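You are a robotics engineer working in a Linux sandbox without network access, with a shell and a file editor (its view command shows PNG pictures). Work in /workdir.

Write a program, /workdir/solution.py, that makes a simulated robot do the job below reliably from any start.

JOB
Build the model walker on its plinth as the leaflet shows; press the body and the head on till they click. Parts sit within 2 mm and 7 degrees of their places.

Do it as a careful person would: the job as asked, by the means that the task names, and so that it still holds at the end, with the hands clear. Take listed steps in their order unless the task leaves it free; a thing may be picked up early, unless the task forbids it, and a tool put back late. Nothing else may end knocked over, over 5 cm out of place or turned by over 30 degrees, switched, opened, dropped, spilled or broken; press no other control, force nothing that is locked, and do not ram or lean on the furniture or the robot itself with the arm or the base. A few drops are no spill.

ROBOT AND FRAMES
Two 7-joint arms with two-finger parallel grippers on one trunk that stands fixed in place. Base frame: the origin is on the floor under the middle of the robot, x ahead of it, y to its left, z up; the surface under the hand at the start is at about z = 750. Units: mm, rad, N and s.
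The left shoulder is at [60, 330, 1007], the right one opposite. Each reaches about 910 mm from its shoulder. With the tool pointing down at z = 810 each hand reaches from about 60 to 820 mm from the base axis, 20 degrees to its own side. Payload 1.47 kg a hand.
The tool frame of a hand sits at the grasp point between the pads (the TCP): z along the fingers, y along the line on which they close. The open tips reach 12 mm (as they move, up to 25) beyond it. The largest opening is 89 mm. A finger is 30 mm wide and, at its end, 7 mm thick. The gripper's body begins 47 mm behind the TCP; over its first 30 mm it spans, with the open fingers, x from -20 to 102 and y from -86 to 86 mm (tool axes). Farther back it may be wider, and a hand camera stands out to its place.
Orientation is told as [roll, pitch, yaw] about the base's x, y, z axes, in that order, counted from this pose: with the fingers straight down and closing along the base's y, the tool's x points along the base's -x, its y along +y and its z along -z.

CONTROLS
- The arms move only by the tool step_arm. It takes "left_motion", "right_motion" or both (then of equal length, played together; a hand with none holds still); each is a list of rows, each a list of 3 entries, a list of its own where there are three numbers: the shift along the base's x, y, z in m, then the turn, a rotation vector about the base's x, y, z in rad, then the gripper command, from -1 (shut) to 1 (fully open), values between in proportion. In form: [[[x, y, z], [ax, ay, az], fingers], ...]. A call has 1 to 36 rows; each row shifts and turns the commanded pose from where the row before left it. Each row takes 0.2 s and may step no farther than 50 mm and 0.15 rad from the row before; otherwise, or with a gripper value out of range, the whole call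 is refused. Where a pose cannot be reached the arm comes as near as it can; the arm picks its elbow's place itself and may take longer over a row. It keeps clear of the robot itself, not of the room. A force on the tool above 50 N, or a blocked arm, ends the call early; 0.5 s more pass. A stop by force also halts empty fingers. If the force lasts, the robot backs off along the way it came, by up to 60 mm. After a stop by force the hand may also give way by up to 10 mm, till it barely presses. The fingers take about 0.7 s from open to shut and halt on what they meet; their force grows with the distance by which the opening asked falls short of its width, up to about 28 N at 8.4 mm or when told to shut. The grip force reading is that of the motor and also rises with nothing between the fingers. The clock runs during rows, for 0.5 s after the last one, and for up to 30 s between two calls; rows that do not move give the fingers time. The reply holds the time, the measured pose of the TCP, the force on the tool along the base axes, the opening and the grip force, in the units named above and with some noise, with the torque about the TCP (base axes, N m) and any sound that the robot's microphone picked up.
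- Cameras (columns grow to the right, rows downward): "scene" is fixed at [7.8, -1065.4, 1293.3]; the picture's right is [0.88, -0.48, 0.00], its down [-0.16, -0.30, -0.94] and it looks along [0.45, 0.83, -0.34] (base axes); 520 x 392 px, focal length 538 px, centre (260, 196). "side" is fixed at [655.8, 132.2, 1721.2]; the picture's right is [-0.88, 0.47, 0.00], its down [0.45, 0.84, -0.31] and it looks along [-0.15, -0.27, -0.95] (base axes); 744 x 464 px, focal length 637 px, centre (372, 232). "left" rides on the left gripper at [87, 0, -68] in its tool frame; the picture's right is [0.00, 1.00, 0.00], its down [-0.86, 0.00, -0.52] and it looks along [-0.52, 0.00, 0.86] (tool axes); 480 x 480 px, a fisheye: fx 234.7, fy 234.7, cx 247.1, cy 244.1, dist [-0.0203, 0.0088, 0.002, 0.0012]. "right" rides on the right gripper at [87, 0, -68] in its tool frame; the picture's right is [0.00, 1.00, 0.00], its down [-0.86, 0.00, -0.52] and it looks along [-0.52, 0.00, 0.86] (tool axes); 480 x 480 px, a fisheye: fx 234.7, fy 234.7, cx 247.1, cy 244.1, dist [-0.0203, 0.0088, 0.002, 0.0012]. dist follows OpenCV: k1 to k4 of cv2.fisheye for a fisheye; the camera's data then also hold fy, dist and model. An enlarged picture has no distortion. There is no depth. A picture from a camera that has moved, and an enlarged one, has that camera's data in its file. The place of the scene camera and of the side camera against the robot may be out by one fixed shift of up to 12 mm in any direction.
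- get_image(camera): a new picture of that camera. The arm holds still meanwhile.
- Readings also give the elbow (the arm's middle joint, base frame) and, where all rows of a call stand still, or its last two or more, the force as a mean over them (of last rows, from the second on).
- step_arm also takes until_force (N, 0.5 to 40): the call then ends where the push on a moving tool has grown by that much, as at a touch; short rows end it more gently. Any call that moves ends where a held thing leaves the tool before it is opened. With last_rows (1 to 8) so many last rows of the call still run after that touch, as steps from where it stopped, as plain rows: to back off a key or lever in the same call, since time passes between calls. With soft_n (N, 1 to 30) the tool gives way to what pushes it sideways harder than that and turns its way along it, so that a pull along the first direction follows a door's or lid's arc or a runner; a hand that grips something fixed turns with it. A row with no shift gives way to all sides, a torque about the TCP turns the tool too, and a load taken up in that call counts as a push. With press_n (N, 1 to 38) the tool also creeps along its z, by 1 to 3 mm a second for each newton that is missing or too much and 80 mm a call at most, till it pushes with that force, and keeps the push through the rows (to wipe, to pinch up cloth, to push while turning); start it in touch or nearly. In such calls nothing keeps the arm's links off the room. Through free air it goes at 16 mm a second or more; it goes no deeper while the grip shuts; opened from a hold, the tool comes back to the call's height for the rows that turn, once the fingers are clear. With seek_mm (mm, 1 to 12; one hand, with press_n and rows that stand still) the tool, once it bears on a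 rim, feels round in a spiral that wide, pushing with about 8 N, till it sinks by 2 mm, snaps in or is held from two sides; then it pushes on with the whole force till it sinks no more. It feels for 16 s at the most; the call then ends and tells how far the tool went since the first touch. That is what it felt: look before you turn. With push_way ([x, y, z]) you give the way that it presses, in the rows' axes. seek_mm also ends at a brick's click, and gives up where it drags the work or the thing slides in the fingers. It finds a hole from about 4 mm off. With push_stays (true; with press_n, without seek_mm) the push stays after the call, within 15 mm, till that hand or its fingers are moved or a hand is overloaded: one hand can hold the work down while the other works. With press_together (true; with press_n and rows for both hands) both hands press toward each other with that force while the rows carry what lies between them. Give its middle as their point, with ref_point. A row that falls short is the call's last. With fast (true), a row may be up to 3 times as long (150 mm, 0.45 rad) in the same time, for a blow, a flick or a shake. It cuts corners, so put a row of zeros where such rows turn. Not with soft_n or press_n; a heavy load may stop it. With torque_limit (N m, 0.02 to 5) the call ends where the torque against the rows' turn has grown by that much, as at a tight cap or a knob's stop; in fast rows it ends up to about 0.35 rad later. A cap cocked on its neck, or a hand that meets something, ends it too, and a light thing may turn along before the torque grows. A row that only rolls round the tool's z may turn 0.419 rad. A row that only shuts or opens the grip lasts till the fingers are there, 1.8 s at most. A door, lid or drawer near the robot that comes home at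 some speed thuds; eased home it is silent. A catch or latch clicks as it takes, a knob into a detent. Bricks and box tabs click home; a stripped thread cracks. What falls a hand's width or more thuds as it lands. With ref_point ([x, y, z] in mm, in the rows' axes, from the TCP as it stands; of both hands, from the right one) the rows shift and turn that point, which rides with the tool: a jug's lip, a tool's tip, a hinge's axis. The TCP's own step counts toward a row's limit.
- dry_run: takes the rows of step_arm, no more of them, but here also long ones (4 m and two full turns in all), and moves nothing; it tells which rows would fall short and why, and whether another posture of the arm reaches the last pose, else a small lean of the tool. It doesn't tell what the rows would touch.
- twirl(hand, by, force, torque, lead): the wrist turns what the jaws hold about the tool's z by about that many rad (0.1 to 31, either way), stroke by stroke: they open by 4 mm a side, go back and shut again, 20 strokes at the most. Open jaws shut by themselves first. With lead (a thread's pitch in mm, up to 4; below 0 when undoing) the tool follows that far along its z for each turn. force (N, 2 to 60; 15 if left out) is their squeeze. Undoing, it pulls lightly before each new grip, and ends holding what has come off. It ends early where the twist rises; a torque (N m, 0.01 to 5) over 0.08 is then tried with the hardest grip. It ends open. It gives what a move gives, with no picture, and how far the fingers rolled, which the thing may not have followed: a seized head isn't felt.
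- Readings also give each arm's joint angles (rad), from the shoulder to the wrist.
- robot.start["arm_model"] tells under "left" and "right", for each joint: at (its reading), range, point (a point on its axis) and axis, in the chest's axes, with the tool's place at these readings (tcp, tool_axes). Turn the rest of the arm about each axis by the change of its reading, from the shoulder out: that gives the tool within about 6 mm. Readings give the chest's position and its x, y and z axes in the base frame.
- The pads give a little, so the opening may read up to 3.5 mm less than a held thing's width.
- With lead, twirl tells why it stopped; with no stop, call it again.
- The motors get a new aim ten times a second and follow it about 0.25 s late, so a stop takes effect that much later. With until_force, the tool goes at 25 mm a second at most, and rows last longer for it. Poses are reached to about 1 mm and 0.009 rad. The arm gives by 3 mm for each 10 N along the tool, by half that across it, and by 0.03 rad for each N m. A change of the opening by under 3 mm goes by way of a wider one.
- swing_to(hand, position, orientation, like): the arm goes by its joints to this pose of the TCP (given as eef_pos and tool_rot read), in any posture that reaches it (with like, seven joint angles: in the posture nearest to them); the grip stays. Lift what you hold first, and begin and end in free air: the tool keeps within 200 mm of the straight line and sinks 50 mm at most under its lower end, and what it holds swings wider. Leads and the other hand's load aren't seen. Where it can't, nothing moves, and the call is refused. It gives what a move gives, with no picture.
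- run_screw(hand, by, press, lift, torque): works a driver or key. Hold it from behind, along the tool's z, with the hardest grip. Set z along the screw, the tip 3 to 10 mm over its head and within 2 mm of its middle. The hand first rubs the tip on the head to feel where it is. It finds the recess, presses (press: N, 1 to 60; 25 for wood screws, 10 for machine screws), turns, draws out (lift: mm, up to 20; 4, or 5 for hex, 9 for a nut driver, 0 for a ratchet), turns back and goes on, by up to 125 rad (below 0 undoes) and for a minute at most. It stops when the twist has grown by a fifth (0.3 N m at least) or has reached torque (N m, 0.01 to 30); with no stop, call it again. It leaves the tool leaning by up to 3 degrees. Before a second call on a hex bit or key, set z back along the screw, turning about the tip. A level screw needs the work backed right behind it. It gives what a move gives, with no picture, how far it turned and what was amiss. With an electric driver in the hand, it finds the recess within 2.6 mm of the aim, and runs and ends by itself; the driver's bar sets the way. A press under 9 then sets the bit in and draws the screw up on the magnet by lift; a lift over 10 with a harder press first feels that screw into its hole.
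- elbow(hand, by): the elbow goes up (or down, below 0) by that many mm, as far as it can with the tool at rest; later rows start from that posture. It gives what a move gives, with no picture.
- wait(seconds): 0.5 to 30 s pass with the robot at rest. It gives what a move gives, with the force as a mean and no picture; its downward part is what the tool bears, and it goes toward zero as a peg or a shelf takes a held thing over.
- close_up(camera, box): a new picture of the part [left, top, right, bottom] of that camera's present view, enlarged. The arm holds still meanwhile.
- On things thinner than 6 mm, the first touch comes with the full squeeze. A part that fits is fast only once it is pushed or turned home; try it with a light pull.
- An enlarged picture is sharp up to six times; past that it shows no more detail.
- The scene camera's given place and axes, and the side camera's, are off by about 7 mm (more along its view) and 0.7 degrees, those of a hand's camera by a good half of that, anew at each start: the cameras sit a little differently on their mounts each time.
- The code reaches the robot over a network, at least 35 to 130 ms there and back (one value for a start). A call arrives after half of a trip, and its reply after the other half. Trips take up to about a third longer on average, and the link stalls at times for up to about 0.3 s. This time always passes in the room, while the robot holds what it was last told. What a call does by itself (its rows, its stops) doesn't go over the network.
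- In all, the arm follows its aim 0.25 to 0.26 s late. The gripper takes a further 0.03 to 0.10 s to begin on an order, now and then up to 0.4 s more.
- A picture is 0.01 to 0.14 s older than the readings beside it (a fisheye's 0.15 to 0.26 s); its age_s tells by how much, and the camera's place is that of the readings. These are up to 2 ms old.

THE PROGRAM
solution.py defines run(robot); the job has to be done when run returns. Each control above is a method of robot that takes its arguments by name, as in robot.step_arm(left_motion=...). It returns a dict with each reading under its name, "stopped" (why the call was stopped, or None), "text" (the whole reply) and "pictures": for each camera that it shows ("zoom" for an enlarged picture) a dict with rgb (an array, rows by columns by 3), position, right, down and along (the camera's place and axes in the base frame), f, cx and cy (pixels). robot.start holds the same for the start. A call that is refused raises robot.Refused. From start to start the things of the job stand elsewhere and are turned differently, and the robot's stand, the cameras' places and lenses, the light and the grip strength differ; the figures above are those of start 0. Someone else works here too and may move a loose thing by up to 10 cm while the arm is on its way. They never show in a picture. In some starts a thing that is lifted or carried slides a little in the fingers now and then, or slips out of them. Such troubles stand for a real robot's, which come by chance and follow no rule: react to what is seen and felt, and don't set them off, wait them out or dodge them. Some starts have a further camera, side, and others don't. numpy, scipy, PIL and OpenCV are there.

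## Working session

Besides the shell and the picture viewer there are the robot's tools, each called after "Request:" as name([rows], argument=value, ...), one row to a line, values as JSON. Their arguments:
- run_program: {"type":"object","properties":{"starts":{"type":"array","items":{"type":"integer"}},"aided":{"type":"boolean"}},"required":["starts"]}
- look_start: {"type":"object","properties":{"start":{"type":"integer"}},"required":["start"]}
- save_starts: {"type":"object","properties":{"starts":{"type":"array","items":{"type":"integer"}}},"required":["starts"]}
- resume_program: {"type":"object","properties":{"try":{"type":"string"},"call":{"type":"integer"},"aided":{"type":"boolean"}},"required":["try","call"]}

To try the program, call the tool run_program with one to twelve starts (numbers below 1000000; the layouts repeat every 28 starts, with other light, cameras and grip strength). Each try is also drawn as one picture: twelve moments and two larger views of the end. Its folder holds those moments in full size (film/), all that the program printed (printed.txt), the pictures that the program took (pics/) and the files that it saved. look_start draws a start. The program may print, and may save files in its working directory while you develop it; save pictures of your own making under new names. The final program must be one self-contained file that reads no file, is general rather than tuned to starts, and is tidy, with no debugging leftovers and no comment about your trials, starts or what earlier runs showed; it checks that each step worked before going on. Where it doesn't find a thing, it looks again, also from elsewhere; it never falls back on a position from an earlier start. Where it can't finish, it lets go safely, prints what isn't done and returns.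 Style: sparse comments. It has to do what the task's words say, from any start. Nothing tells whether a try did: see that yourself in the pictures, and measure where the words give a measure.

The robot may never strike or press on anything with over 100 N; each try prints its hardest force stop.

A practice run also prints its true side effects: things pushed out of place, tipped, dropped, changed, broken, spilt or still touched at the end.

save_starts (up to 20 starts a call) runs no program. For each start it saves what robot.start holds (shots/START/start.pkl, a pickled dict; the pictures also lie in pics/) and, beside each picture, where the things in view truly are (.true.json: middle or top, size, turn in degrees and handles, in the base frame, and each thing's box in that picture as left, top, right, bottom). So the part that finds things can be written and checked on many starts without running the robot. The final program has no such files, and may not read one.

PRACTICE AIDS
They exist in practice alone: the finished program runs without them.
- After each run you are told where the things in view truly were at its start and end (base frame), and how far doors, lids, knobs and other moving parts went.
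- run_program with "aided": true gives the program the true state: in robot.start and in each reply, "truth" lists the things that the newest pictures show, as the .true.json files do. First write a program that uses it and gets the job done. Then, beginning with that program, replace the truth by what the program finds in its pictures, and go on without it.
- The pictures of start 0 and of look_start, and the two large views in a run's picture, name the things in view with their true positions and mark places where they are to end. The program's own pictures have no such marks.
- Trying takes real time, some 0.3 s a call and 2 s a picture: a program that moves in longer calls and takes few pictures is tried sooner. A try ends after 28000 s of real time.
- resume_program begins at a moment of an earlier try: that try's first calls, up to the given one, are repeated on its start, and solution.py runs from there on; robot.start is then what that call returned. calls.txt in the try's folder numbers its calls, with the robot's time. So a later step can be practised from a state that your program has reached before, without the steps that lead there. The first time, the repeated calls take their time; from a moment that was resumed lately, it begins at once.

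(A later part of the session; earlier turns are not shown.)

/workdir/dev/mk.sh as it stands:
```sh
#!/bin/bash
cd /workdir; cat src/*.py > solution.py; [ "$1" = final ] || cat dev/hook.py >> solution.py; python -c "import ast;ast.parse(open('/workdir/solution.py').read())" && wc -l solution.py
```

```bash
cd /workdir && cat src/l_build.py
```

```text
# ---------------------------------------------------------------- building

CLICK = 20          # N
ENTRY = 4           # the gap before a joint at which a part is lined up
EASED = 1.5         # how far short of its place an arm is let go
PATIENCE = 10       # troubles in a row, without progress, before giving up


class Builder(Scout):
    def __init__(self, robot):
        super().__init__(robot)
        self.clicked, self.reseated = set(), collections.Counter()

    def resight(self, hand, thing):
        """Measures a thing from where the hand stands; tells whether it was where it was thought to be."""
        room, before = self.room, thing.pose
        views = [hand.eye.look(thing.centre, 2.2 * thing.shape.radius + 20)]
        seen = track(thing, views, room.besides(thing), (2, .04))
        if not confirmed(seen):
            views.insert(0, self.look_afresh(thing.centre, 2.2 * thing.shape.radius + 50, views, [hand], room.besides(thing)))
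            seen = recognise([thing.kind], thing.centre, views, room.besides(thing), room.likelihood)
            if not sure(seen):
                if thing in room.loose:
                    room.remove(thing)
                raise Trouble(f'the {thing.kind} is not where it was')
        thing.pose = seen.pose
        far, turn = gap(before, thing.pose, thing.shape.centre)
        if far > 10:
            thing.failed = []
        return len(views) == 1 and far < 5 and turn < .12

    def grasp(self, hand, thing, hold):
        """Closes the hand on a thing if a close look bears the plan out."""
        thing.failed.append(hold)
        if self.use(hand).opening > hold.width + PLAY + 3:
            hand.grip(hold.width + PLAY)
        hand.travel(backed(thing.pose @ hold.tool, HOVER))
        hand.grip(hold.width + PLAY)
        if not self.resight(hand, thing):
            return False
        tool = thing.pose @ hold.tool
        if self.room.clearance(tool, hand_boxes(hold.width + PLAY, hold.width), thing) < 1:
            return False
        hand.move(backed(tool, 36), speed=60)
        hand.probe(tool, 25)
        if gap(hand.pose, tool)[0] < 3:
            hand.grip(0)
            if abs(hand.opening - hold.width) < 4.5:
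                hand.load, hand.hold, thing.failed = thing, hold, []
                self.room.remove(thing)
                return True
            hand.grip(hold.width + PLAY)
        hand.move(backed(tool, HOVER), speed=60)
        raise Trouble(f'the fingers did not close on the {thing.kind} as planned')

    def lift(self, hand):
        hand.step(LIFT[-1], speed=50)
        hand.check_load()

    def release(self, hand, k=None):
        """Lets go of a part, which is loose unless it is the plinth or has a step's number."""
        hand.check_load()
        thing, hand.load = hand.load, None
        if k or thing.kind == 'plinth':
            self.room.model[k or 0] = thing
        else:
            self.room.loose.append(thing)
        hand.grip(min(WIDEST, hand.opening + PLAY))
        end = backed(hand.pose, HOVER)
        hand.move(backed(hand.pose, 36), speed=30, rest=0)
        hand.move(end, speed=60, rest=2)

    def sight_load(self, hand):
        """Measures how a part sits in the fingers."""
        hand.check_load()
        thing, others = hand.load, self.room.besides()
        views = [hand.eye.look(thing.centre, 2.2 * thing.shape.radius + 10)]
        closing = hand.pose[:3, 1]
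        flat = track(Thing(thing.kind, squared(thing.shape, thing.pose, closing)), views, others, (3, .1, closing))
        seen = track(thing, views, others, (3, .1))
        if flat.merit > seen.merit - .05 * abs(seen.merit):
            seen = flat
        if not confirmed(seen) and not unmoved(thing, seen):
            seen = recognise([thing.kind], thing.centre, views, others,
                             lambda shape, T: np.interp(gap(T, thing.pose)[1], (.6, 2), (1, .7)))
            if not seen or not (credible(seen) or confirmed(seen)):
                raise Trouble(f'the {thing.kind} is not seen in the fingers')
        thing.pose, hand.hold = seen.pose, hand.hold._replace(tool=inv(seen.pose) @ hand.pose)

    def check_room(self, hand, goal):
        """It is trouble if the hand, as it now holds its load, could not leave it at a pose."""
        tool, width = goal @ hand.hold.tool, round(hand.opening)
        if self.room.clearance(tool, hand_boxes(width + PLAY, width)) < 0 or hand.solve(tool, spare=.05) is None:
            raise Trouble(f'the {hand.load.kind} has shifted in the fingers')

    def set_down(self, hand, goal):
        thing = hand.load
        hand.travel(shifted(goal, LIFT[-1]) @ hand.hold.tool)
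        self.sight_load(hand)
        self.check_room(hand, goal)
        tool = goal @ hand.hold.tool
        hand.probe(shifted(tool, Z * 10), 25)
        hand.probe(shifted(tool, -Z * 6), 10)
        hand.check_load()
        if thing.centre[2] > apply(goal, thing.shape.centre)[2] + 4:
            self.sight_load(hand)
        if thing.centre[2] > apply(goal, thing.shape.centre)[2] + 6:
            self.lift(hand)
            raise Trouble(f'something is in the way of the {thing.kind}')
        self.release(hand)
        self.resight(hand, thing)

    def put_away(self, hand):
        """Sets down whatever is held, at a free place."""
        thing = hand.load
        try:
            self.sight_load(hand)
        except Trouble:
            hand.check_load()
        places = free_places(self.room, self.hands, thing, thing.centre, 70)
        hand.rng.shuffle(places)
        site = next((site for site, _ in set_downs(self.room, thing, places) if best_hold([hand], (site,), [[hand.hold]])), None)
        if site:
            hand.travel(shifted(site.pose, LIFT[-1]) @ hand.hold.tool)
        elif places:
            hand.travel(shifted(hand.pose, places[0] + Z * (thing.shape.radius + 50) - thing.centre))
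        hand.probe(shifted(hand.pose, Z * (self.room.table - thing.centre[2])), 20)
        self.release(hand)

    def shift(self, thing, plan):
        if self.grasp(plan.hand, thing, plan.hold):
            self.lift(plan.hand)
            self.set_down(plan.hand, plan.goal)

    def stand_plinth(self):
        for _ in range(3):
            plan = plan_plinth(self.room, self.hands, self.room.model[0])
            if not plan:
                return
            self.shift(self.room.model[0], plan)

    def clear_away(self, things):
        """Moves the first of some things that can be moved to a free place; tells whether there was one."""
        for thing in things:
            plan = plan_aside(self.room, self.hands, thing, free_places(self.room, self.hands, thing, thing.centre, 90))
            if plan:
                self.shift(thing, plan)
                return True
        return False

    def way_in(self, k):
        """Where a part is on its way to its place, counted from there: half in, lined up, waiting, and above the model."""
        step, model = STEPS[k], self.room.model
        lined = -(step.travel + ENTRY) * step.way
        waiting = lined + step.aside + Z * 3 * (step.way[2] < 0)
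        above = waiting + Z * max(10, SHAPES[stage(model)].hull[:, 2].max() + 20 - step.place[2] - waiting[2])
        return [model[0].pose[:3, :3] @ offset for offset in (lined / 2, lined, waiting, above)]

    def bring(self, k):
        """Takes the part for a step in such a hold that it can go to its place; returns the hand."""
        room, kind = self.room, STEPS[k].kind
        for _ in range(10):
            strays = [t for t in room.loose if (np.abs(apply(inv(room.model[0].pose), t.centre)[:2]) < (60, 44)).all()]
            if self.clear_away([t for t in strays if t.kind != kind]):
                continue
            parts = [t for t in strays if t.kind == kind] or [t for t in room.loose if t.kind == kind]
            if not parts:
                raise Trouble(f'the {kind} is not to be seen')
            sites = [Site(room, t, self.place_of(k), self.way_in(k), steepest=.6, weight=1.6) for t in parts]
            options = [(plan, site.thing) for site in sites if (plan := plan_move(room, self.hands, site.thing, site))]
            if not options:
                near = {t: min(np.linalg.norm(t.centre - part.centre) for part in parts) for t in room.loose if t not in parts}
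                if not self.clear_away([t for t in sorted(near, key=near.get) if near[t] < 110]):
                    raise Trouble(f'there is no way to take the {kind}')
                continue
            plan, thing = min(options, key=lambda option: option[0].cost)
            if not plan.final:
                self.shift(thing, plan)
            elif self.grasp(plan.hand, thing, plan.hold):
                self.lift(plan.hand)
                return plan.hand
        raise Trouble(f'no good hold on the {kind} was had')

    def sight_parents(self, hand, k):
        """Measures the parts that are to carry a part; where they are hidden, the model as a whole."""
        room, held = self.room, [hand.load] * bool(hand.load)
        parents = [room.model[p] for p in STEPS[k].parents]
        views = [hand.eye.look(np.mean([t.centre for t in parents], axis=0), 2.2 * parents[0].shape.radius + 20)]
        found = [track(thing, views, room.besides(thing) + held, (2, .02)) for thing in parents]
        if all(confirmed(seen) and (seen.area > 500 or unmoved(thing, seen, 1.2, .015)) for thing, seen in zip(parents, found)):
            before = self.place_of(k)
            for thing, seen in zip(parents, found):
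                thing.pose = seen.pose
            for number, thing in room.model.items():
                if STEPS[number].parents == STEPS[k].parents:
                    thing.pose = self.place_of(k) @ inv(before) @ thing.pose
            return
        whole = Thing(stage(room.model), room.model[0].pose)
        seen = track(whole, [hand.eye.look(*self.extent())], room.loose + held, (2, .01))
        if not confirmed(seen):
            raise Trouble('the model is not where it was')
        for number, thing in room.model.items():
            thing.pose = seen.pose @ pose(STEPS[number].place)

    def sway(self, hand, k, way):
        """How far an arm, on its way in, has pushed the body over."""
        body, foot = self.room.model[STEPS[k].parents[0]], self.room.model[0].centre
        view, others = hand.eye.look(body.centre, 2.2 * body.shape.radius + 20), self.room.besides(body) + [hand.load]

        def support(by):
            return (edge_support(body.shape, turned(body.pose, np.cross(Z, way) * by / 100, foot), view, others) - .3).sum()

        return max(sorted(range(-3, 11), key=abs), key=support)

    def seated(self, k):
        """Whether a part is home, as far as a picture tells. The arms sag a little in their sockets."""
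        step, thing, place = STEPS[k], self.room.model[k], self.place_of(k)
        far, turn = gap(thing.pose, place, thing.shape.centre)
        short = offset(thing.pose, place, thing.shape)[:3] @ place[:3, :3] @ step.way
        return (short < (3 if k in ARMS else 2.5) and far < 4 and turn < .125
                and (k in self.clicked or not step.clicks))

    def push_home(self, hand, k):
        """Pushes the held part along its way in; tells whether it went in."""
        step, place = STEPS[k], self.place_of(k)
        way = place[:3, :3] @ step.way

        def left():
            hand.check_load()
            return (place @ hand.hold.tool - hand.pose)[:3, 3] @ way

        def clicked():
            return any(word in sound for sound in self.link.heard for word in ('snap', 'click'))

        if k in ARMS:
            # Drawn back a little, an arm leaves the model upright, which would else spring back and throw it out.
            hand.probe(shifted(hand.pose, way * (left() + 2)), 6, 3.5)
            hand.step(way * min(0, left() - EASED), speed=4, rest=2)
            self.sight_load(hand)
            if left() + self.sway(hand, k, way) > 4.5:
                return False
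            for _ in range(3):
                if abs(left() - EASED) > .7:
                    hand.step(way * .8 * (left() - EASED), speed=4, rest=2)
            return True
        self.link.heard.clear()
        hand.probe(shifted(hand.pose, way * (left() + 2)), 8)
        if step.clicks and left() < 5:
            for force in (CLICK, 1.5 * CLICK):
                if not clicked():
                    hand.press(way, left() + force / 2.5, force)
            if clicked() or self.reseated[k] > 1 and left() < 1:
                self.clicked.add(k)
        return k in self.clicked if step.clicks else left() < 2.5

    def aim(self, hand, k, offset):
        """Brings the held part to an offset from its place, by sight."""
        self.sight_load(hand)
        self.sight_parents(hand, k)
        place = self.place_of(k)
        self.check_room(hand, place)
        hand.settle(shifted(place, offset) @ hand.hold.tool, place[:3, :3] @ STEPS[k].way)

    def withdraw(self, hand, k):
        """Takes the held part back out of its joint and up, clear of the model."""
        _, lined, _, above = self.way_in(k)
        hand.check_load()
        out = max(0, (self.place_of(k)[:3, 3] + lined - hand.load.pose[:3, 3]) @ unit(lined))
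        hand.step(unit(lined) * out, speed=15, rest=2)
        hand.check_load()
        return (self.place_of(k)[:3, 3] + above - hand.load.pose[:3, 3]) * Z

    def insert(self, hand, k, offsets):
        """Lines the held part up by way of some offsets, pushes it home, lets go and checks it."""
        thing, lined = hand.load, self.way_in(k)[1]
        across = (self.place_of(k)[:3, :3] @ arc(Z, STEPS[k].way)).T[:2]
        try:
            for miss in (0 * X, *across, *-across, None):
                for offset in offsets:
                    self.aim(hand, k, offset)
                if self.push_home(hand, k):
                    break
                if miss is None:
                    raise Trouble(f'the {thing.kind} does not go in')
                self.withdraw(hand, k)
                offsets = [lined + miss]
        except Trouble:
            if hand.load:
                hand.step(self.withdraw(hand, k), speed=40)
            raise
        self.release(hand, k)
        self.check_seat(hand, k)

    def check_seat(self, hand, k):
        thing = self.room.model[k]
        self.sight_parents(hand, k)
        seen = track(thing, [hand.eye.look(thing.centre, 2.2 * thing.shape.radius + 20)], self.room.besides(thing))
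        if not confirmed(seen) and not unmoved(thing, seen, 4):
            raise Trouble(f'the {thing.kind} is not seen on the model')
        thing.pose = seen.pose

    def attach(self, k):
        hand = self.bring(k)
        self.clicked.discard(k)
        _, lined, waiting, above = self.way_in(k)
        hand.travel(shifted(self.place_of(k), above) @ hand.hold.tool)
        self.insert(hand, k, [waiting, lined])
        if k == ARMS[-1]:
            self.nudge(ARMS)

    def nudge(self, numbers):
        """Pushes the shoulders of arms home with the side of the shut fingers, and eases off slowly."""
        model = self.room.model
        ways = {k: model[0].pose[:3, :3] @ STEPS[k].way for k in numbers if k in model}

        def contact(k):
            return self.place_of(k) @ pose(35 * Z - 24 * STEPS[k].way)

        turns = [rot(X * lean) @ rot(Z * yaw) @ DOWN for lean in (0, -.3, .3, -.55, .55) for yaw in (0, math.pi)]
        found = ways and best_hold(self.hands, [Site(self.room, model[k], contact(k), [-12 * ways[k]]) for k in ways],
                                   [[Hold(pose(-tip_reach(6) * R[:, 2], R), 6, 0)] for R in turns])
        if not found:
            return
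        _, hand, hold = found
        above = backed(pose(middle_of([contact(k)[:3, 3] for k in ways]), contact(min(ways))[:3, :3]) @ hold.tool, HOVER + 10)
        self.use(hand).travel(above)
        hand.grip(40)
        self.sight_parents(hand, min(ways))
        hand.grip(hold.width)
        for k, way in ways.items():
            tool = contact(k) @ hold.tool
            beside = shifted(tool, -12 * way)
            hand.move(backed(beside, HOVER - 10))
            hand.probe(beside, 25)
            if gap(hand.pose, beside)[0] < 3:
                hand.probe(shifted(tool, 2 * way), 6, 4)
                hand.move(shifted(tool, -4 * way), speed=5, rest=0)
            hand.move(shifted(backed(hand.pose, HOVER - 10), -8 * way))
        hand.move(above)
        hand.grip(40)
        for k in ways:
            model[k].pose = self.place_of(k)
            self.check_seat(hand, k)

    def reseat(self, k):
        """Takes hold of a part that is on the model but not home, and pushes it in."""
        self.reseated[k] += 1
        thing = self.room.model[k]
        if k in ARMS and self.reseated[k] != 3:
            return self.nudge([k])
        sites = [Site(self.room, thing, T, self.way_in(k)[:2], steepest=.8, weight=1.6) for T in (thing.pose, self.place_of(k))]
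        found = best_hold(self.hands, sites, holds(thing.kind))
        if found and self.grasp(found[1], thing, found[2]):
            self.insert(found[1], k, [])

    def unfinished(self):
        """The numbers of the steps whose parts are not on the model, or not home."""
        model = self.room.model
        bearing = {p for k in model for p in STEPS[k].parents}
        return [k for k in range(1, len(STEPS)) if k not in model or k not in bearing and not self.seated(k)]

    def next_step(self):
        return next((k for k in self.unfinished() if k not in self.room.model or self.reseated[k] < 4), None)

    def free_hands(self):
        for hand in self.hands:
            if hand.load:
                self.put_away(hand)

    def carry_on(self):
        """Takes stock, then goes on with the leaflet's steps until a last look finds them all done."""
        self.free_hands()
        if not self.room.things:
            self.learn_cameras()
        self.survey()
        if len(self.room.model) == 1:
            self.stand_plinth()
        while True:
            while k := self.next_step():
                if k in self.room.model:
                    self.reseat(k)
                else:
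                    self.attach(k)
            self.inspect()
            if not self.next_step():
                # The arms are a loose fit and work their way out a little.
                self.nudge(ARMS)
                if not self.next_step():
                    return

    def work(self):
        best, troubles = 0, 0
        while troubles < PATIENCE:
            try:
                self.carry_on()
                break
            except Exception as trouble:
                print(f'Taking stock, as {trouble}.')
                troubles = 0 if len(self.room.model) > best else troubles + 1
                best = max(best, len(self.room.model))
        for tidy in (self.free_hands, self.free_hands, lambda: self.use(None)):
            with contextlib.suppress(Trouble):
                tidy()
        left = [STEPS[k].kind for k in self.unfinished()]
        print(f'Not done: {", ".join(left)}.' if left else 'The walker is built.')


def run(robot):
    Builder(robot).work()
```

```bash
cd /workdir && cp -r src bak/src_027 && ls dev/resume.pkl 2>/dev/null; dev/mk.sh; cat dev/t_drop.py; cat dev/t_stuck.py; cat dev/brief.sh
```

```text
2192 solution.py
"""random drops round the model: is there a plan?"""
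exec(open('/workdir/dev/t_stuck.py').read().split("if __name__=='__main__':\n    B=")[0])
from scipy.optimize import minimize
def base(run):
    f='/workdir/dev/cache/b_%s.pkl'%run
    L=Logged(run); B=Builder(L.link.robot); room=B.room
    if not os.path.exists(f):
        V=[L.view(k) for k in first_glances(L,0)]
        for v in V: balance_colours(v)
        room.find_sheets(V); T=[x for x in L.fits if x['kind']=='plinth' and x['name']=='track'][-1]['T']
        pickle.dump((room.board.pose,room.leaflet.pose,room.bare,T),open(f,'wb'))
    b,l,room.bare,T=pickle.load(open(f,'rb')); room.board,room.leaflet=Thing('board',b),Thing('leaflet',l); room.table=b[2,3]; room.fixtures=[room.board,Thing('stand',l)]
    return B,T
def drop(room,kind,rng,spread=55):
    sh=SHAPES[kind]; P=room.model[0].pose; pts=sh.cloud[::2]-sh.mass_centre
    def ground(p):
        q=apply(inv(P),p); z=room.floor(p)*1.
        for (x0,x1,y0,y1,h) in ((-58,58,-42,42,18),(36,52,14,30,32),(-52,-38,18,32,28))+((-26.5,-3.5,-22,16,31),(3.5,26.5,-22,16,31))[:len(room.model)-1]:
            z=np.where((q[:,0]>x0)&(q[:,0]<x1)&(q[:,1]>y0)&(q[:,1]<y1),np.maximum(z,P[2,3]+h),z)
        return z
    while 1:
        c=P[:3,3]*(1,1,0)+np.r_[rng.normal(0,spread,2),0]; R0=Rotation.random(random_state=rng).as_matrix()
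        def h(w): p=pts@(rot(np.r_[w,0])@R0).T+c; return (ground(p)-p[:,2]).max()
        r=minimize(h,[0,0],method='Nelder-Mead',options=dict(initial_simplex=[[0,0],[.3,0],[0,.3]],xatol=.003,fatol=.03))
        R=rot(np.r_[r.x,0])@R0; T=pose(c+Z*r.fun-R@sh.mass_centre,R); p=apply(T,sh.cloud)
        if all(t.shape.distance(apply(inv(t.pose),p)).min()>-1 for t in room.model.values()): return Thing(kind,T)
def plan(B,k,t): return plan_move(B.room,B.hands,t,Site(B.room,t,B.place_of(k),B.way_in(k),steepest=.6,weight=1.6))
if __name__=='__main__':
    out=[]; seed=int(os.environ.get('SEED',0))
    for run in sys.argv[1:]:
        B,T=base(run); room=B.room; rng=np.random.default_rng(seed+int(run.split('start')[1])); line=''; t0=time.time()
        for k in (2,3,4,5,6,7,8,6,7):
            room.model={j:Thing(STEPS[j].kind,T@pose(STEPS[j].place)) for j in range(k)}; t=drop(room,STEPS[k].kind,rng); room.loose=[t]
            p=plan(B,k,t); a=p or plan_aside(room,B.hands,t,free_places(room,B.hands,t,t.centre,90)); q=apply(inv(T),t.centre)
            line+=' %s(%d,%d)%s'%(t.kind[:2],*q[:2],'ok' if p else 'ASIDE' if a else 'NONE'); out.append((run,k,t.pose,bool(p),bool(a)))
        print(run[-2:],T[:2,3].round(),'%ds'%(time.time()-t0),line,flush=True)
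    pickle.dump(out,open('/workdir/dev/cache/drops_%s_%d.pkl'%(sys.argv[1],seed),'wb'))
"""state of a logged run at a fit, for the planner"""
exec(open('/workdir/dev/t_spot.py').read().split("if __name__=='__main__':\n  rows")[0])
def state(run,i,n):
    L=Logged(run); V=[L.view(k) for k in first_glances(L,0)]; f,_,O=L.fit(i); B=Builder(L.link.robot); room=B.room
    for h in B.hands: e=L.eyes[h.name]; h.eye.error=e.error
    room.find_sheets(V); pl=[o for o in O if o.kind=='plinth'][0]
    room.model={k:Thing(STEPS[k].kind,pl.pose@pose(STEPS[k].place)) for k in range(n)}
    room.loose=[o for o in O if o.kind in PARTS and o.centre[2]<800]+[Thing(f['kind'],f['T'])]
    return B
if __name__=='__main__':
    B=state('026_start61',97,7); room=B.room; t=room.loose[-1]; print([x.kind for x in room.loose],apply(inv(room.model[0].pose),t.centre))
    s=Site(room,t,t.pose)
    for fam in holds(t.kind):
        if np.isfinite(s.strain(fam[0])):
            best=[]
            for h in fam:
                boxes=hand_boxes(h.width+PLAY,h.width); best.append(min(room.clearance(x,boxes,t) for x in s.stances(h)))
            h=fam[int(np.argmax(best))]
            print('slant %d w %.0f n %d best clear %.1f flaw %.2f'%(np.degrees(slant(t.pose@h.tool)),h.width,len(fam),max(best),h.flaw),[s.reaches(x,h) for x in B.hands])
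    print(plan_aside(room,B.hands,t,free_places(room,B.hands,t,t.centre,90)))
#!/bin/bash
# brief.sh RUN [from to]: log without the routine lines
awk -v a=${2:-0} -v b=${3:-99999} '$1>=a && $1<=b' /workdir/runs/$1/log.txt | grep -v "step \[" | sed -E 's/ +/ /g; s/ v \[([0-9, ]*)\] [0-9.]+s/ v\1/' | cut -c1-${W:-150}
```

Request:
run_program(starts=[71,72,73,74,75,76], aided=true)

```text
start 71: the program ran to its end; ended at 554 s after 366 calls; force stops 0; side effects: none; picture: runs/027_start71/film.png
truly, at the start (base frame, mm): display plinth middle [571.0, -68.0, 775.0], turned 105.0 degrees; walker leg middle [432.0, 118.0, 783.0], turned -174.0 degrees; walker leg middle [425.0, -92.0, 761.0], turned 151.0 degrees; walker hip block middle [657.0, -351.0, 765.0], turned -76.0 degrees; engine pack middle [448.0, -38.0, 773.0], turned 64.0 degrees; claw arm middle [525.0, 209.0, 780.0], turned 28.0 degrees; drill arm middle [732.0, -112.0, 784.0], turned 49.0 degrees; walker body middle [666.0, 150.0, 785.0], turned 126.0 degrees; walker head middle [514.0, 34.0, 769.0], turned -161.0 degrees; cream project board middle [605.0, -50.0, 754.0], turned -90.0 degrees
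truly, at the end (base frame, mm): display plinth middle [571.0, -68.0, 775.0], turned 105.0 degrees; walker leg middle [580.0, -81.0, 810.0], turned 104.0 degrees; walker leg middle [573.0, -52.0, 810.0], turned 105.0 degrees; walker hip block middle [574.0, -68.0, 850.0], turned 104.0 degrees; engine pack middle [544.0, -76.0, 886.0], turned 105.0 degrees; claw arm middle [591.0, -94.0, 871.0], turned 104.0 degrees; drill arm middle [578.0, -37.0, 871.0], turned 104.0 degrees; walker body middle [571.0, -69.0, 882.0], turned 105.0 degrees; walker head middle [571.0, -68.0, 911.0], turned 104.0 degrees
The walker is built.

start 72: the program ran to its end; ended at 553 s after 335 calls; force stops 0; side effects: none; picture: runs/027_start72/film.png
truly, at the start (base frame, mm): display plinth middle [584.0, -10.0, 775.0], turned -19.0 degrees; walker leg middle [438.0, -132.0, 783.0], turned 161.0 degrees; walker leg middle [646.0, -180.0, 792.0], turned 124.0 degrees; walker hip block middle [593.0, 103.0, 774.0], turned 134.0 degrees; engine pack middle [778.0, 131.0, 782.0], turned 22.0 degrees; claw arm middle [570.0, 273.0, 761.0], turned 78.0 degrees; drill arm middle [505.0, 152.0, 775.0], turned -160.0 degrees; walker body middle [773.0, -170.0, 785.0], turned 148.0 degrees; walker head middle [693.0, -237.0, 769.0], turned -155.0 degrees; cream project board middle [653.0, -4.0, 754.0], turned -90.0 degrees
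truly, at the end (base frame, mm): display plinth middle [584.0, -10.0, 775.0], turned -19.0 degrees; walker leg middle [596.0, -19.0, 810.0], turned -19.0 degrees; walker leg middle [568.0, -10.0, 810.0], turned -19.0 degrees; walker hip block middle [583.0, -11.0, 850.0], turned -19.0 degrees; engine pack middle [593.0, 18.0, 885.0], turned -19.0 degrees; claw arm middle [552.0, -12.0, 871.0], turned -19.0 degrees; drill arm middle [606.0, -32.0, 871.0], turned -19.0 degrees; walker body middle [584.0, -9.0, 882.0], turned -19.0 degrees; walker head middle [583.0, -9.0, 911.0], turned -19.0 degrees
The walker is built.

start 73: the program ran to its end; ended at 850 s after 514 calls; force stops 0; side effects: none; picture: runs/027_start73/film.png
truly, at the start (base frame, mm): display plinth middle [494.0, 47.0, 775.0], turned -45.0 degrees; walker leg middle [377.0, -123.0, 783.0], turned 14.0 degrees; walker leg middle [351.0, 219.0, 783.0], turned 114.0 degrees; walker hip block middle [613.0, 42.0, 774.0], turned -79.0 degrees; engine pack middle [659.0, 225.0, 782.0], turned 170.0 degrees; claw arm middle [566.0, 346.0, 775.0], turned -36.0 degrees; drill arm middle [451.0, -238.0, 775.0], turned 65.0 degrees; walker body middle [611.0, -164.0, 785.0], turned -30.0 degrees; walker head middle [679.0, 177.0, 769.0], turned 94.0 degrees; cream project board middle [605.0, 50.0, 754.0], turned -90.0 degrees
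truly, at the end (base frame, mm): display plinth middle [523.0, -38.0, 775.0], turned -45.0 degrees; walker leg middle [509.0, -31.0, 810.0], turned -45.0 degrees; walker leg middle [530.0, -53.0, 810.0], turned -45.0 degrees; walker hip block middle [522.0, -40.0, 850.0], turned -46.0 degrees; engine pack middle [544.0, -18.0, 885.0], turned -46.0 degrees; claw arm middle [494.0, -26.0, 871.0], turned -46.0 degrees; drill arm middle [534.0, -69.0, 871.0], turned -46.0 degrees; walker body middle [524.0, -38.0, 882.0], turned -46.0 degrees; walker head middle [524.0, -38.0, 911.0], turned -46.0 degrees
Taking stock, as the leg has left the fingers.
Taking stock, as the fingers did not close on the hip as planned.
Taking stock, as the drill is not to be seen.
The walker is built.

start 74: the program ran to its end; ended at 650 s after 406 calls; force stops 0; side effects: none; picture: runs/027_start74/film.png
truly, at the start (base frame, mm): display plinth middle [647.0, -90.0, 775.0], turned -49.0 degrees; walker leg middle [462.0, -40.0, 761.0], turned 149.0 degrees; walker leg middle [655.0, -220.0, 792.0], turned 80.0 degrees; walker hip block middle [736.0, -298.0, 774.0], turned -19.0 degrees; engine pack middle [809.0, 51.0, 760.0], turned -69.0 degrees; claw arm middle [691.0, 120.0, 784.0], turned 65.0 degrees; drill arm middle [585.0, -372.0, 775.0], turned 148.0 degrees; walker body middle [656.0, -310.0, 785.0], turned 100.0 degrees; walker head middle [573.0, -203.0, 769.0], turned 56.0 degrees; cream project board middle [637.0, -91.0, 754.0], turned -93.0 degrees
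truly, at the end (base frame, mm): display plinth middle [562.0, 44.0, 775.0], turned -49.0 degrees; walker leg middle [568.0, 30.0, 810.0], turned -49.0 degrees; walker leg middle [548.0, 53.0, 810.0], turned -49.0 degrees; walker hip block middle [560.0, 44.0, 850.0], turned -49.0 degrees; engine pack middle [584.0, 64.0, 885.0], turned -49.0 degrees; claw arm middle [533.0, 59.0, 871.0], turned -49.0 degrees; drill arm middle [571.0, 14.0, 871.0], turned -49.0 degrees; walker body middle [562.0, 45.0, 882.0], turned -49.0 degrees; walker head middle [562.0, 45.0, 911.0], turned -49.0 degrees
The walker is built.

start 75: the program ran to its end; ended at 647 s after 401 calls; force stops 0; side effects: none; picture: runs/027_start75/film.png
truly, at the start (base frame, mm): display plinth middle [607.0, -153.0, 775.0], turned -92.0 degrees; walker leg middle [724.0, 77.0, 792.0], turned 31.0 degrees; walker leg middle [601.0, -36.0, 792.0], turned -98.0 degrees; walker hip block middle [500.0, -175.0, 772.0], turned -45.0 degrees; engine pack middle [627.0, 137.0, 773.0], turned -170.0 degrees; claw arm middle [525.0, -17.0, 784.0], turned 122.0 degrees; drill arm middle [604.0, -442.0, 775.0], turned -162.0 degrees; walker body middle [653.0, -321.0, 785.0], turned -75.0 degrees; walker head middle [592.0, -329.0, 769.0], turned -25.0 degrees; cream project board middle [642.0, -154.0, 754.0], turned -92.0 degrees
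truly, at the end (base frame, mm): display plinth middle [440.0, 69.0, 766.0], turned -88.0 degrees; walker leg middle [436.0, 54.0, 801.0], turned -88.0 degrees; walker leg middle [435.0, 84.0, 801.0], turned -88.0 degrees; walker hip block middle [438.0, 69.0, 841.0], turned -89.0 degrees; engine pack middle [470.0, 70.0, 876.0], turned -89.0 degrees; claw arm middle [428.0, 98.0, 862.0], turned -89.0 degrees; drill arm middle [428.0, 40.0, 862.0], turned -89.0 degrees; walker body middle [441.0, 69.0, 873.0], turned -89.0 degrees; walker head middle [441.0, 69.0, 902.0], turned -89.0 degrees
Taking stock, as the fingers did not close on the plinth as planned.
The walker is built.

start 76: the program ran to its end; ended at 772 s after 478 calls; force stops 0; side effects: none; picture: runs/027_start76/film.png
truly, at the start (base frame, mm): display plinth middle [484.0, 44.0, 775.0], turned -35.0 degrees; walker leg middle [476.0, -73.0, 792.0], turned -153.0 degrees; walker leg middle [436.0, -244.0, 783.0], turned 50.0 degrees; walker hip block middle [498.0, -183.0, 774.0], turned -128.0 degrees; engine pack middle [598.0, 175.0, 782.0], turned 173.0 degrees; claw arm middle [730.0, 176.0, 784.0], turned 31.0 degrees; drill arm middle [676.0, -117.0, 784.0], turned 23.0 degrees; walker body middle [623.0, 62.0, 785.0], turned 114.0 degrees; walker head middle [724.0, 120.0, 769.0], turned 5.0 degrees; cream project board middle [605.0, -29.0, 754.0], turned -93.0 degrees
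truly, at the end (base frame, mm): display plinth middle [404.0, 44.0, 766.0], turned -35.0 degrees; walker leg middle [389.0, 49.0, 801.0], turned -35.0 degrees; walker leg middle [413.0, 31.0, 801.0], turned -35.0 degrees; walker hip block middle [402.0, 43.0, 841.0], turned -35.0 degrees; engine pack middle [421.0, 68.0, 876.0], turned -35.0 degrees; claw arm middle [372.0, 51.0, 862.0], turned -35.0 degrees; drill arm middle [420.0, 17.0, 862.0], turned -35.0 degrees; walker body middle [404.0, 45.0, 873.0], turned -35.0 degrees; walker head middle [404.0, 45.0, 902.0], turned -35.0 degrees
Taking stock, as the body is not where it was.
Taking stock, as the drill is not to be seen.
The walker is built.
```

```bash
cd /workdir; for s in 73 75 76; do echo "== $s"; grep -n TROUBLE runs/027_start$s/log.txt; done; dev/brief.sh 027_start73 | grep -B14 -A3 "TROUBLE the" | cut -c1-150
```

```text
== 73
66:  219 c112    TROUBLE the swing was stopped: stopped (right hand): the held thing left the tool; the commanded pose is now the measured one
67:  219 c112    TROUBLE the leg has left the fingers
98:  289 c159      TROUBLE the fingers did not close on the hip as planned
255:  597 c375    TROUBLE the drill is not to be seen
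== 75
32:  157 c68     TROUBLE the fingers did not close on the plinth as planned
== 76
110:  296 c169      TROUBLE the body is not where it was
248:  562 c358    TROUBLE the drill is not to be seen
 187 c91 #31 track leg [509 -32 830] ag 88/72 moved 0.3/0.2 err [0.5 -0.7 0.6] yaw -0.0 tilt 0.3/0 v50
 187 c92 #32 track plinth [523 -38 776] ag 81/86 moved 0.3/0.3 err [0.3 -0.4 1.0] yaw -0.1 tilt 0.2/0 v51
 192 c96 push_home [0.1 0.5 13.8]
 196 c98 => True [0.3 0.0 -1.1]
 201 c101 check_seat 
 201 c102 #33 track plinth [523 -38 776] ag 84/88 moved 0.3/0.2 err [0.4 -0.2 0.9] yaw -0.1 tilt 0.1/0 v52
 201 c103 #34 track leg [509 -31 810] ag 82/68 moved 0.4/0.3 err [0.3 0.1 0.2] yaw -0.1 tilt 0.0/0 v53
 201 c103 => [-0.1 0.1 -1.2] 0.1 deg
 201 c103 attach 2 leg
 201 c103 grasp right leg w16.2 slant 0 tip [-0 -0 38] flaw 0.62
 208 c106 #35 track leg [352 219 783] ag 84/73 moved 0.8/0.5 err [0.8 0.3 0.2] yaw 0.1 tilt 0.2/0 v54
 213 c109 => True op 16.2
 219 c112 POSTURE right [0.53 0.27 0.00 1.68 -0.00 1.19 -1.82] [0.26 0.13 0.01 -0.10 -0.01 -0.04 1.98]
 219 c112 swing_to STOPPED/HEARD stopped (right hand): the held thing left the tool; the commanded pose is now the measured one thud
 219 c112 TROUBLE the swing was stopped: stopped (right hand): the held thing left the tool; the commanded pose is now the measured one
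 219 c112 TROUBLE the leg has left the fingers
 219 c112 survey 
 225 c119 review 
 225 c119 #36 track plinth [524 -39 775] ag 85/87 moved 0.9/0.1 err [0.8 -0.6 0.1] yaw -0.1 tilt 0.0/0 v58, 57
--
 251 c133 #42 track leg [534 -56 899] ag 87/76 moved 2.5/0.2 err [0.4 -0.5 -0.4] yaw -0.4 tilt 0.2/0 v62
 251 c134 #43 track plinth [523 -38 776] ag 84/86 moved 1.2/0.0 err [0.1 -0.3 1.1] yaw -0.1 tilt 0.0/0 v63
 258 c139 #44 track leg [531 -54 830] ag 86/68 moved 0.5/0.1 err [0.3 -0.6 -0.1] yaw 0.2 tilt 0.1/0 v64
 258 c139 #45 track leg [531 -53 830] ag 86/68 moved 0.8/0.3 err [0.2 -0.5 0.1] yaw 0.3 tilt 0.1/0 v64
 258 c140 #46 track plinth [523 -38 776] ag 81/89 moved 0.3/0.1 err [0.3 -0.4 0.9] yaw -0.1 tilt 0.1/0 v65
 263 c144 push_home [-0.2 0.6 13.5]
 266 c145 => True [0.1 -0.2 -0.3]
 270 c148 check_seat 
 270 c149 #47 track plinth [523 -38 776] ag 82/87 moved 0.2/0.1 err [0.1 -0.4 0.9] yaw -0.1 tilt 0.1/0 v66
 270 c150 #48 track leg [530 -53 811] ag 80/65 moved 0.6/0.3 err [0.2 -0.7 0.6] yaw -0.1 tilt 0.1/0 v67
 270 c150 => [0.1 -0.1 -0.9] 0.1 deg
 270 c150 attach 3 hip
 270 c150 grasp left hip w49.0 slant 0 tip [-0 -1 8] flaw 0.43
 280 c154 #49 track hip [614 42 776] ag 90/72 moved 1.3/0.4 err [0.6 0.4 1.8] yaw 0.0 tilt 0.3/0 v68
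 289 c159 TROUBLE the fingers did not close on the hip as planned
 289 c159 survey 
 296 c167 review 
 296 c167 #50 track plinth [524 -38 776] ag 84/89 moved 0.7/0.0 err [0.8 -0.3 1.1] yaw -0.1 tilt 0.1/0 v72, 71
--
 580 c367 => [0.1 0.1 0.2] 1.7 deg
 580 c367 inspect 
 597 c375 review 
 597 c375 #123 track plinth [524 -38 775] ag 79/87 moved 0.6/0.1 err [0.5 0.1 0.3] yaw -0.1 tilt 0.1/0 v128, 129, 130
 597 c375 #124 track leg [509 -30 810] ag 64/62 moved 1.0/0.7 err [0.2 0.7 0.1] yaw -0.7 tilt 0.4/0 v128, 129, 130
 597 c375 #125 track leg [531 -52 810] ag 83/75 moved 0.6/0.2 err [0.7 0.9 0.3] yaw 1.0 tilt 0.1/0 v128, 129, 130
 597 c375 #126 track hip [523 -39 851] ag 59/64 DOUBT moved 0.9/0.9 err [0.6 1.0 1.1] yaw 0.1 tilt 0.3/0 v128, 129, 130
 597 c375 #127 track body [525 -37 882] ag 81/67 moved 0.4/0.7 err [0.5 1.0 0.4] yaw -0.3 tilt 0.1/0 v128, 129, 130
 597 c375 #128 track engine [545 -17 886] ag 63/75 moved 0.2/2.2 err [0.9 1.2 0.8] yaw -0.3 tilt 2.1/2 v128, 129, 130
 597 c375 #129 track claw [494 -24 871] ag 75/79 moved 2.3/4.6 err [-0.1 0.5 0.1] yaw -0.1 tilt 4.5/5 v128, 129, 130
 597 c375 #130 track drill [524 -59 861] ag -56/12 DOUBT moved 17.0/7.7 err [-90.6 -2.7 77.4] yaw 139.7 tilt 5.9/88 v128, 129, 130
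 597 c375 #131 track head [524 -37 911] ag 85/66 moved 0.3/1.1 err [-0.3 0.5 -0.0] yaw 1.1 tilt 1.0/0 v128, 129, 130
 597 c375 => True 1:[-0.5 0.2 -0.8] 0.7 deg 2:[0.1 -0.0 -0.6] 0.2 deg 3:[0.3 0.5 0.7] 0.9 deg 4:[-0.0 -0.1 -0.3] 0.7 deg 5:[-0.1 0.1 -0.1] 2.2 deg 6:[
 597 c375 attach 7 drill
 597 c375 TROUBLE the drill is not to be seen
 597 c375 survey 
 610 c383 review 
 610 c383 #132 track plinth [524 -39 775] ag 81/87 moved 0.8/0.1 err [0.9 -0.5 0.3] yaw -0.2 tilt 0.0/0 v134, 133
```

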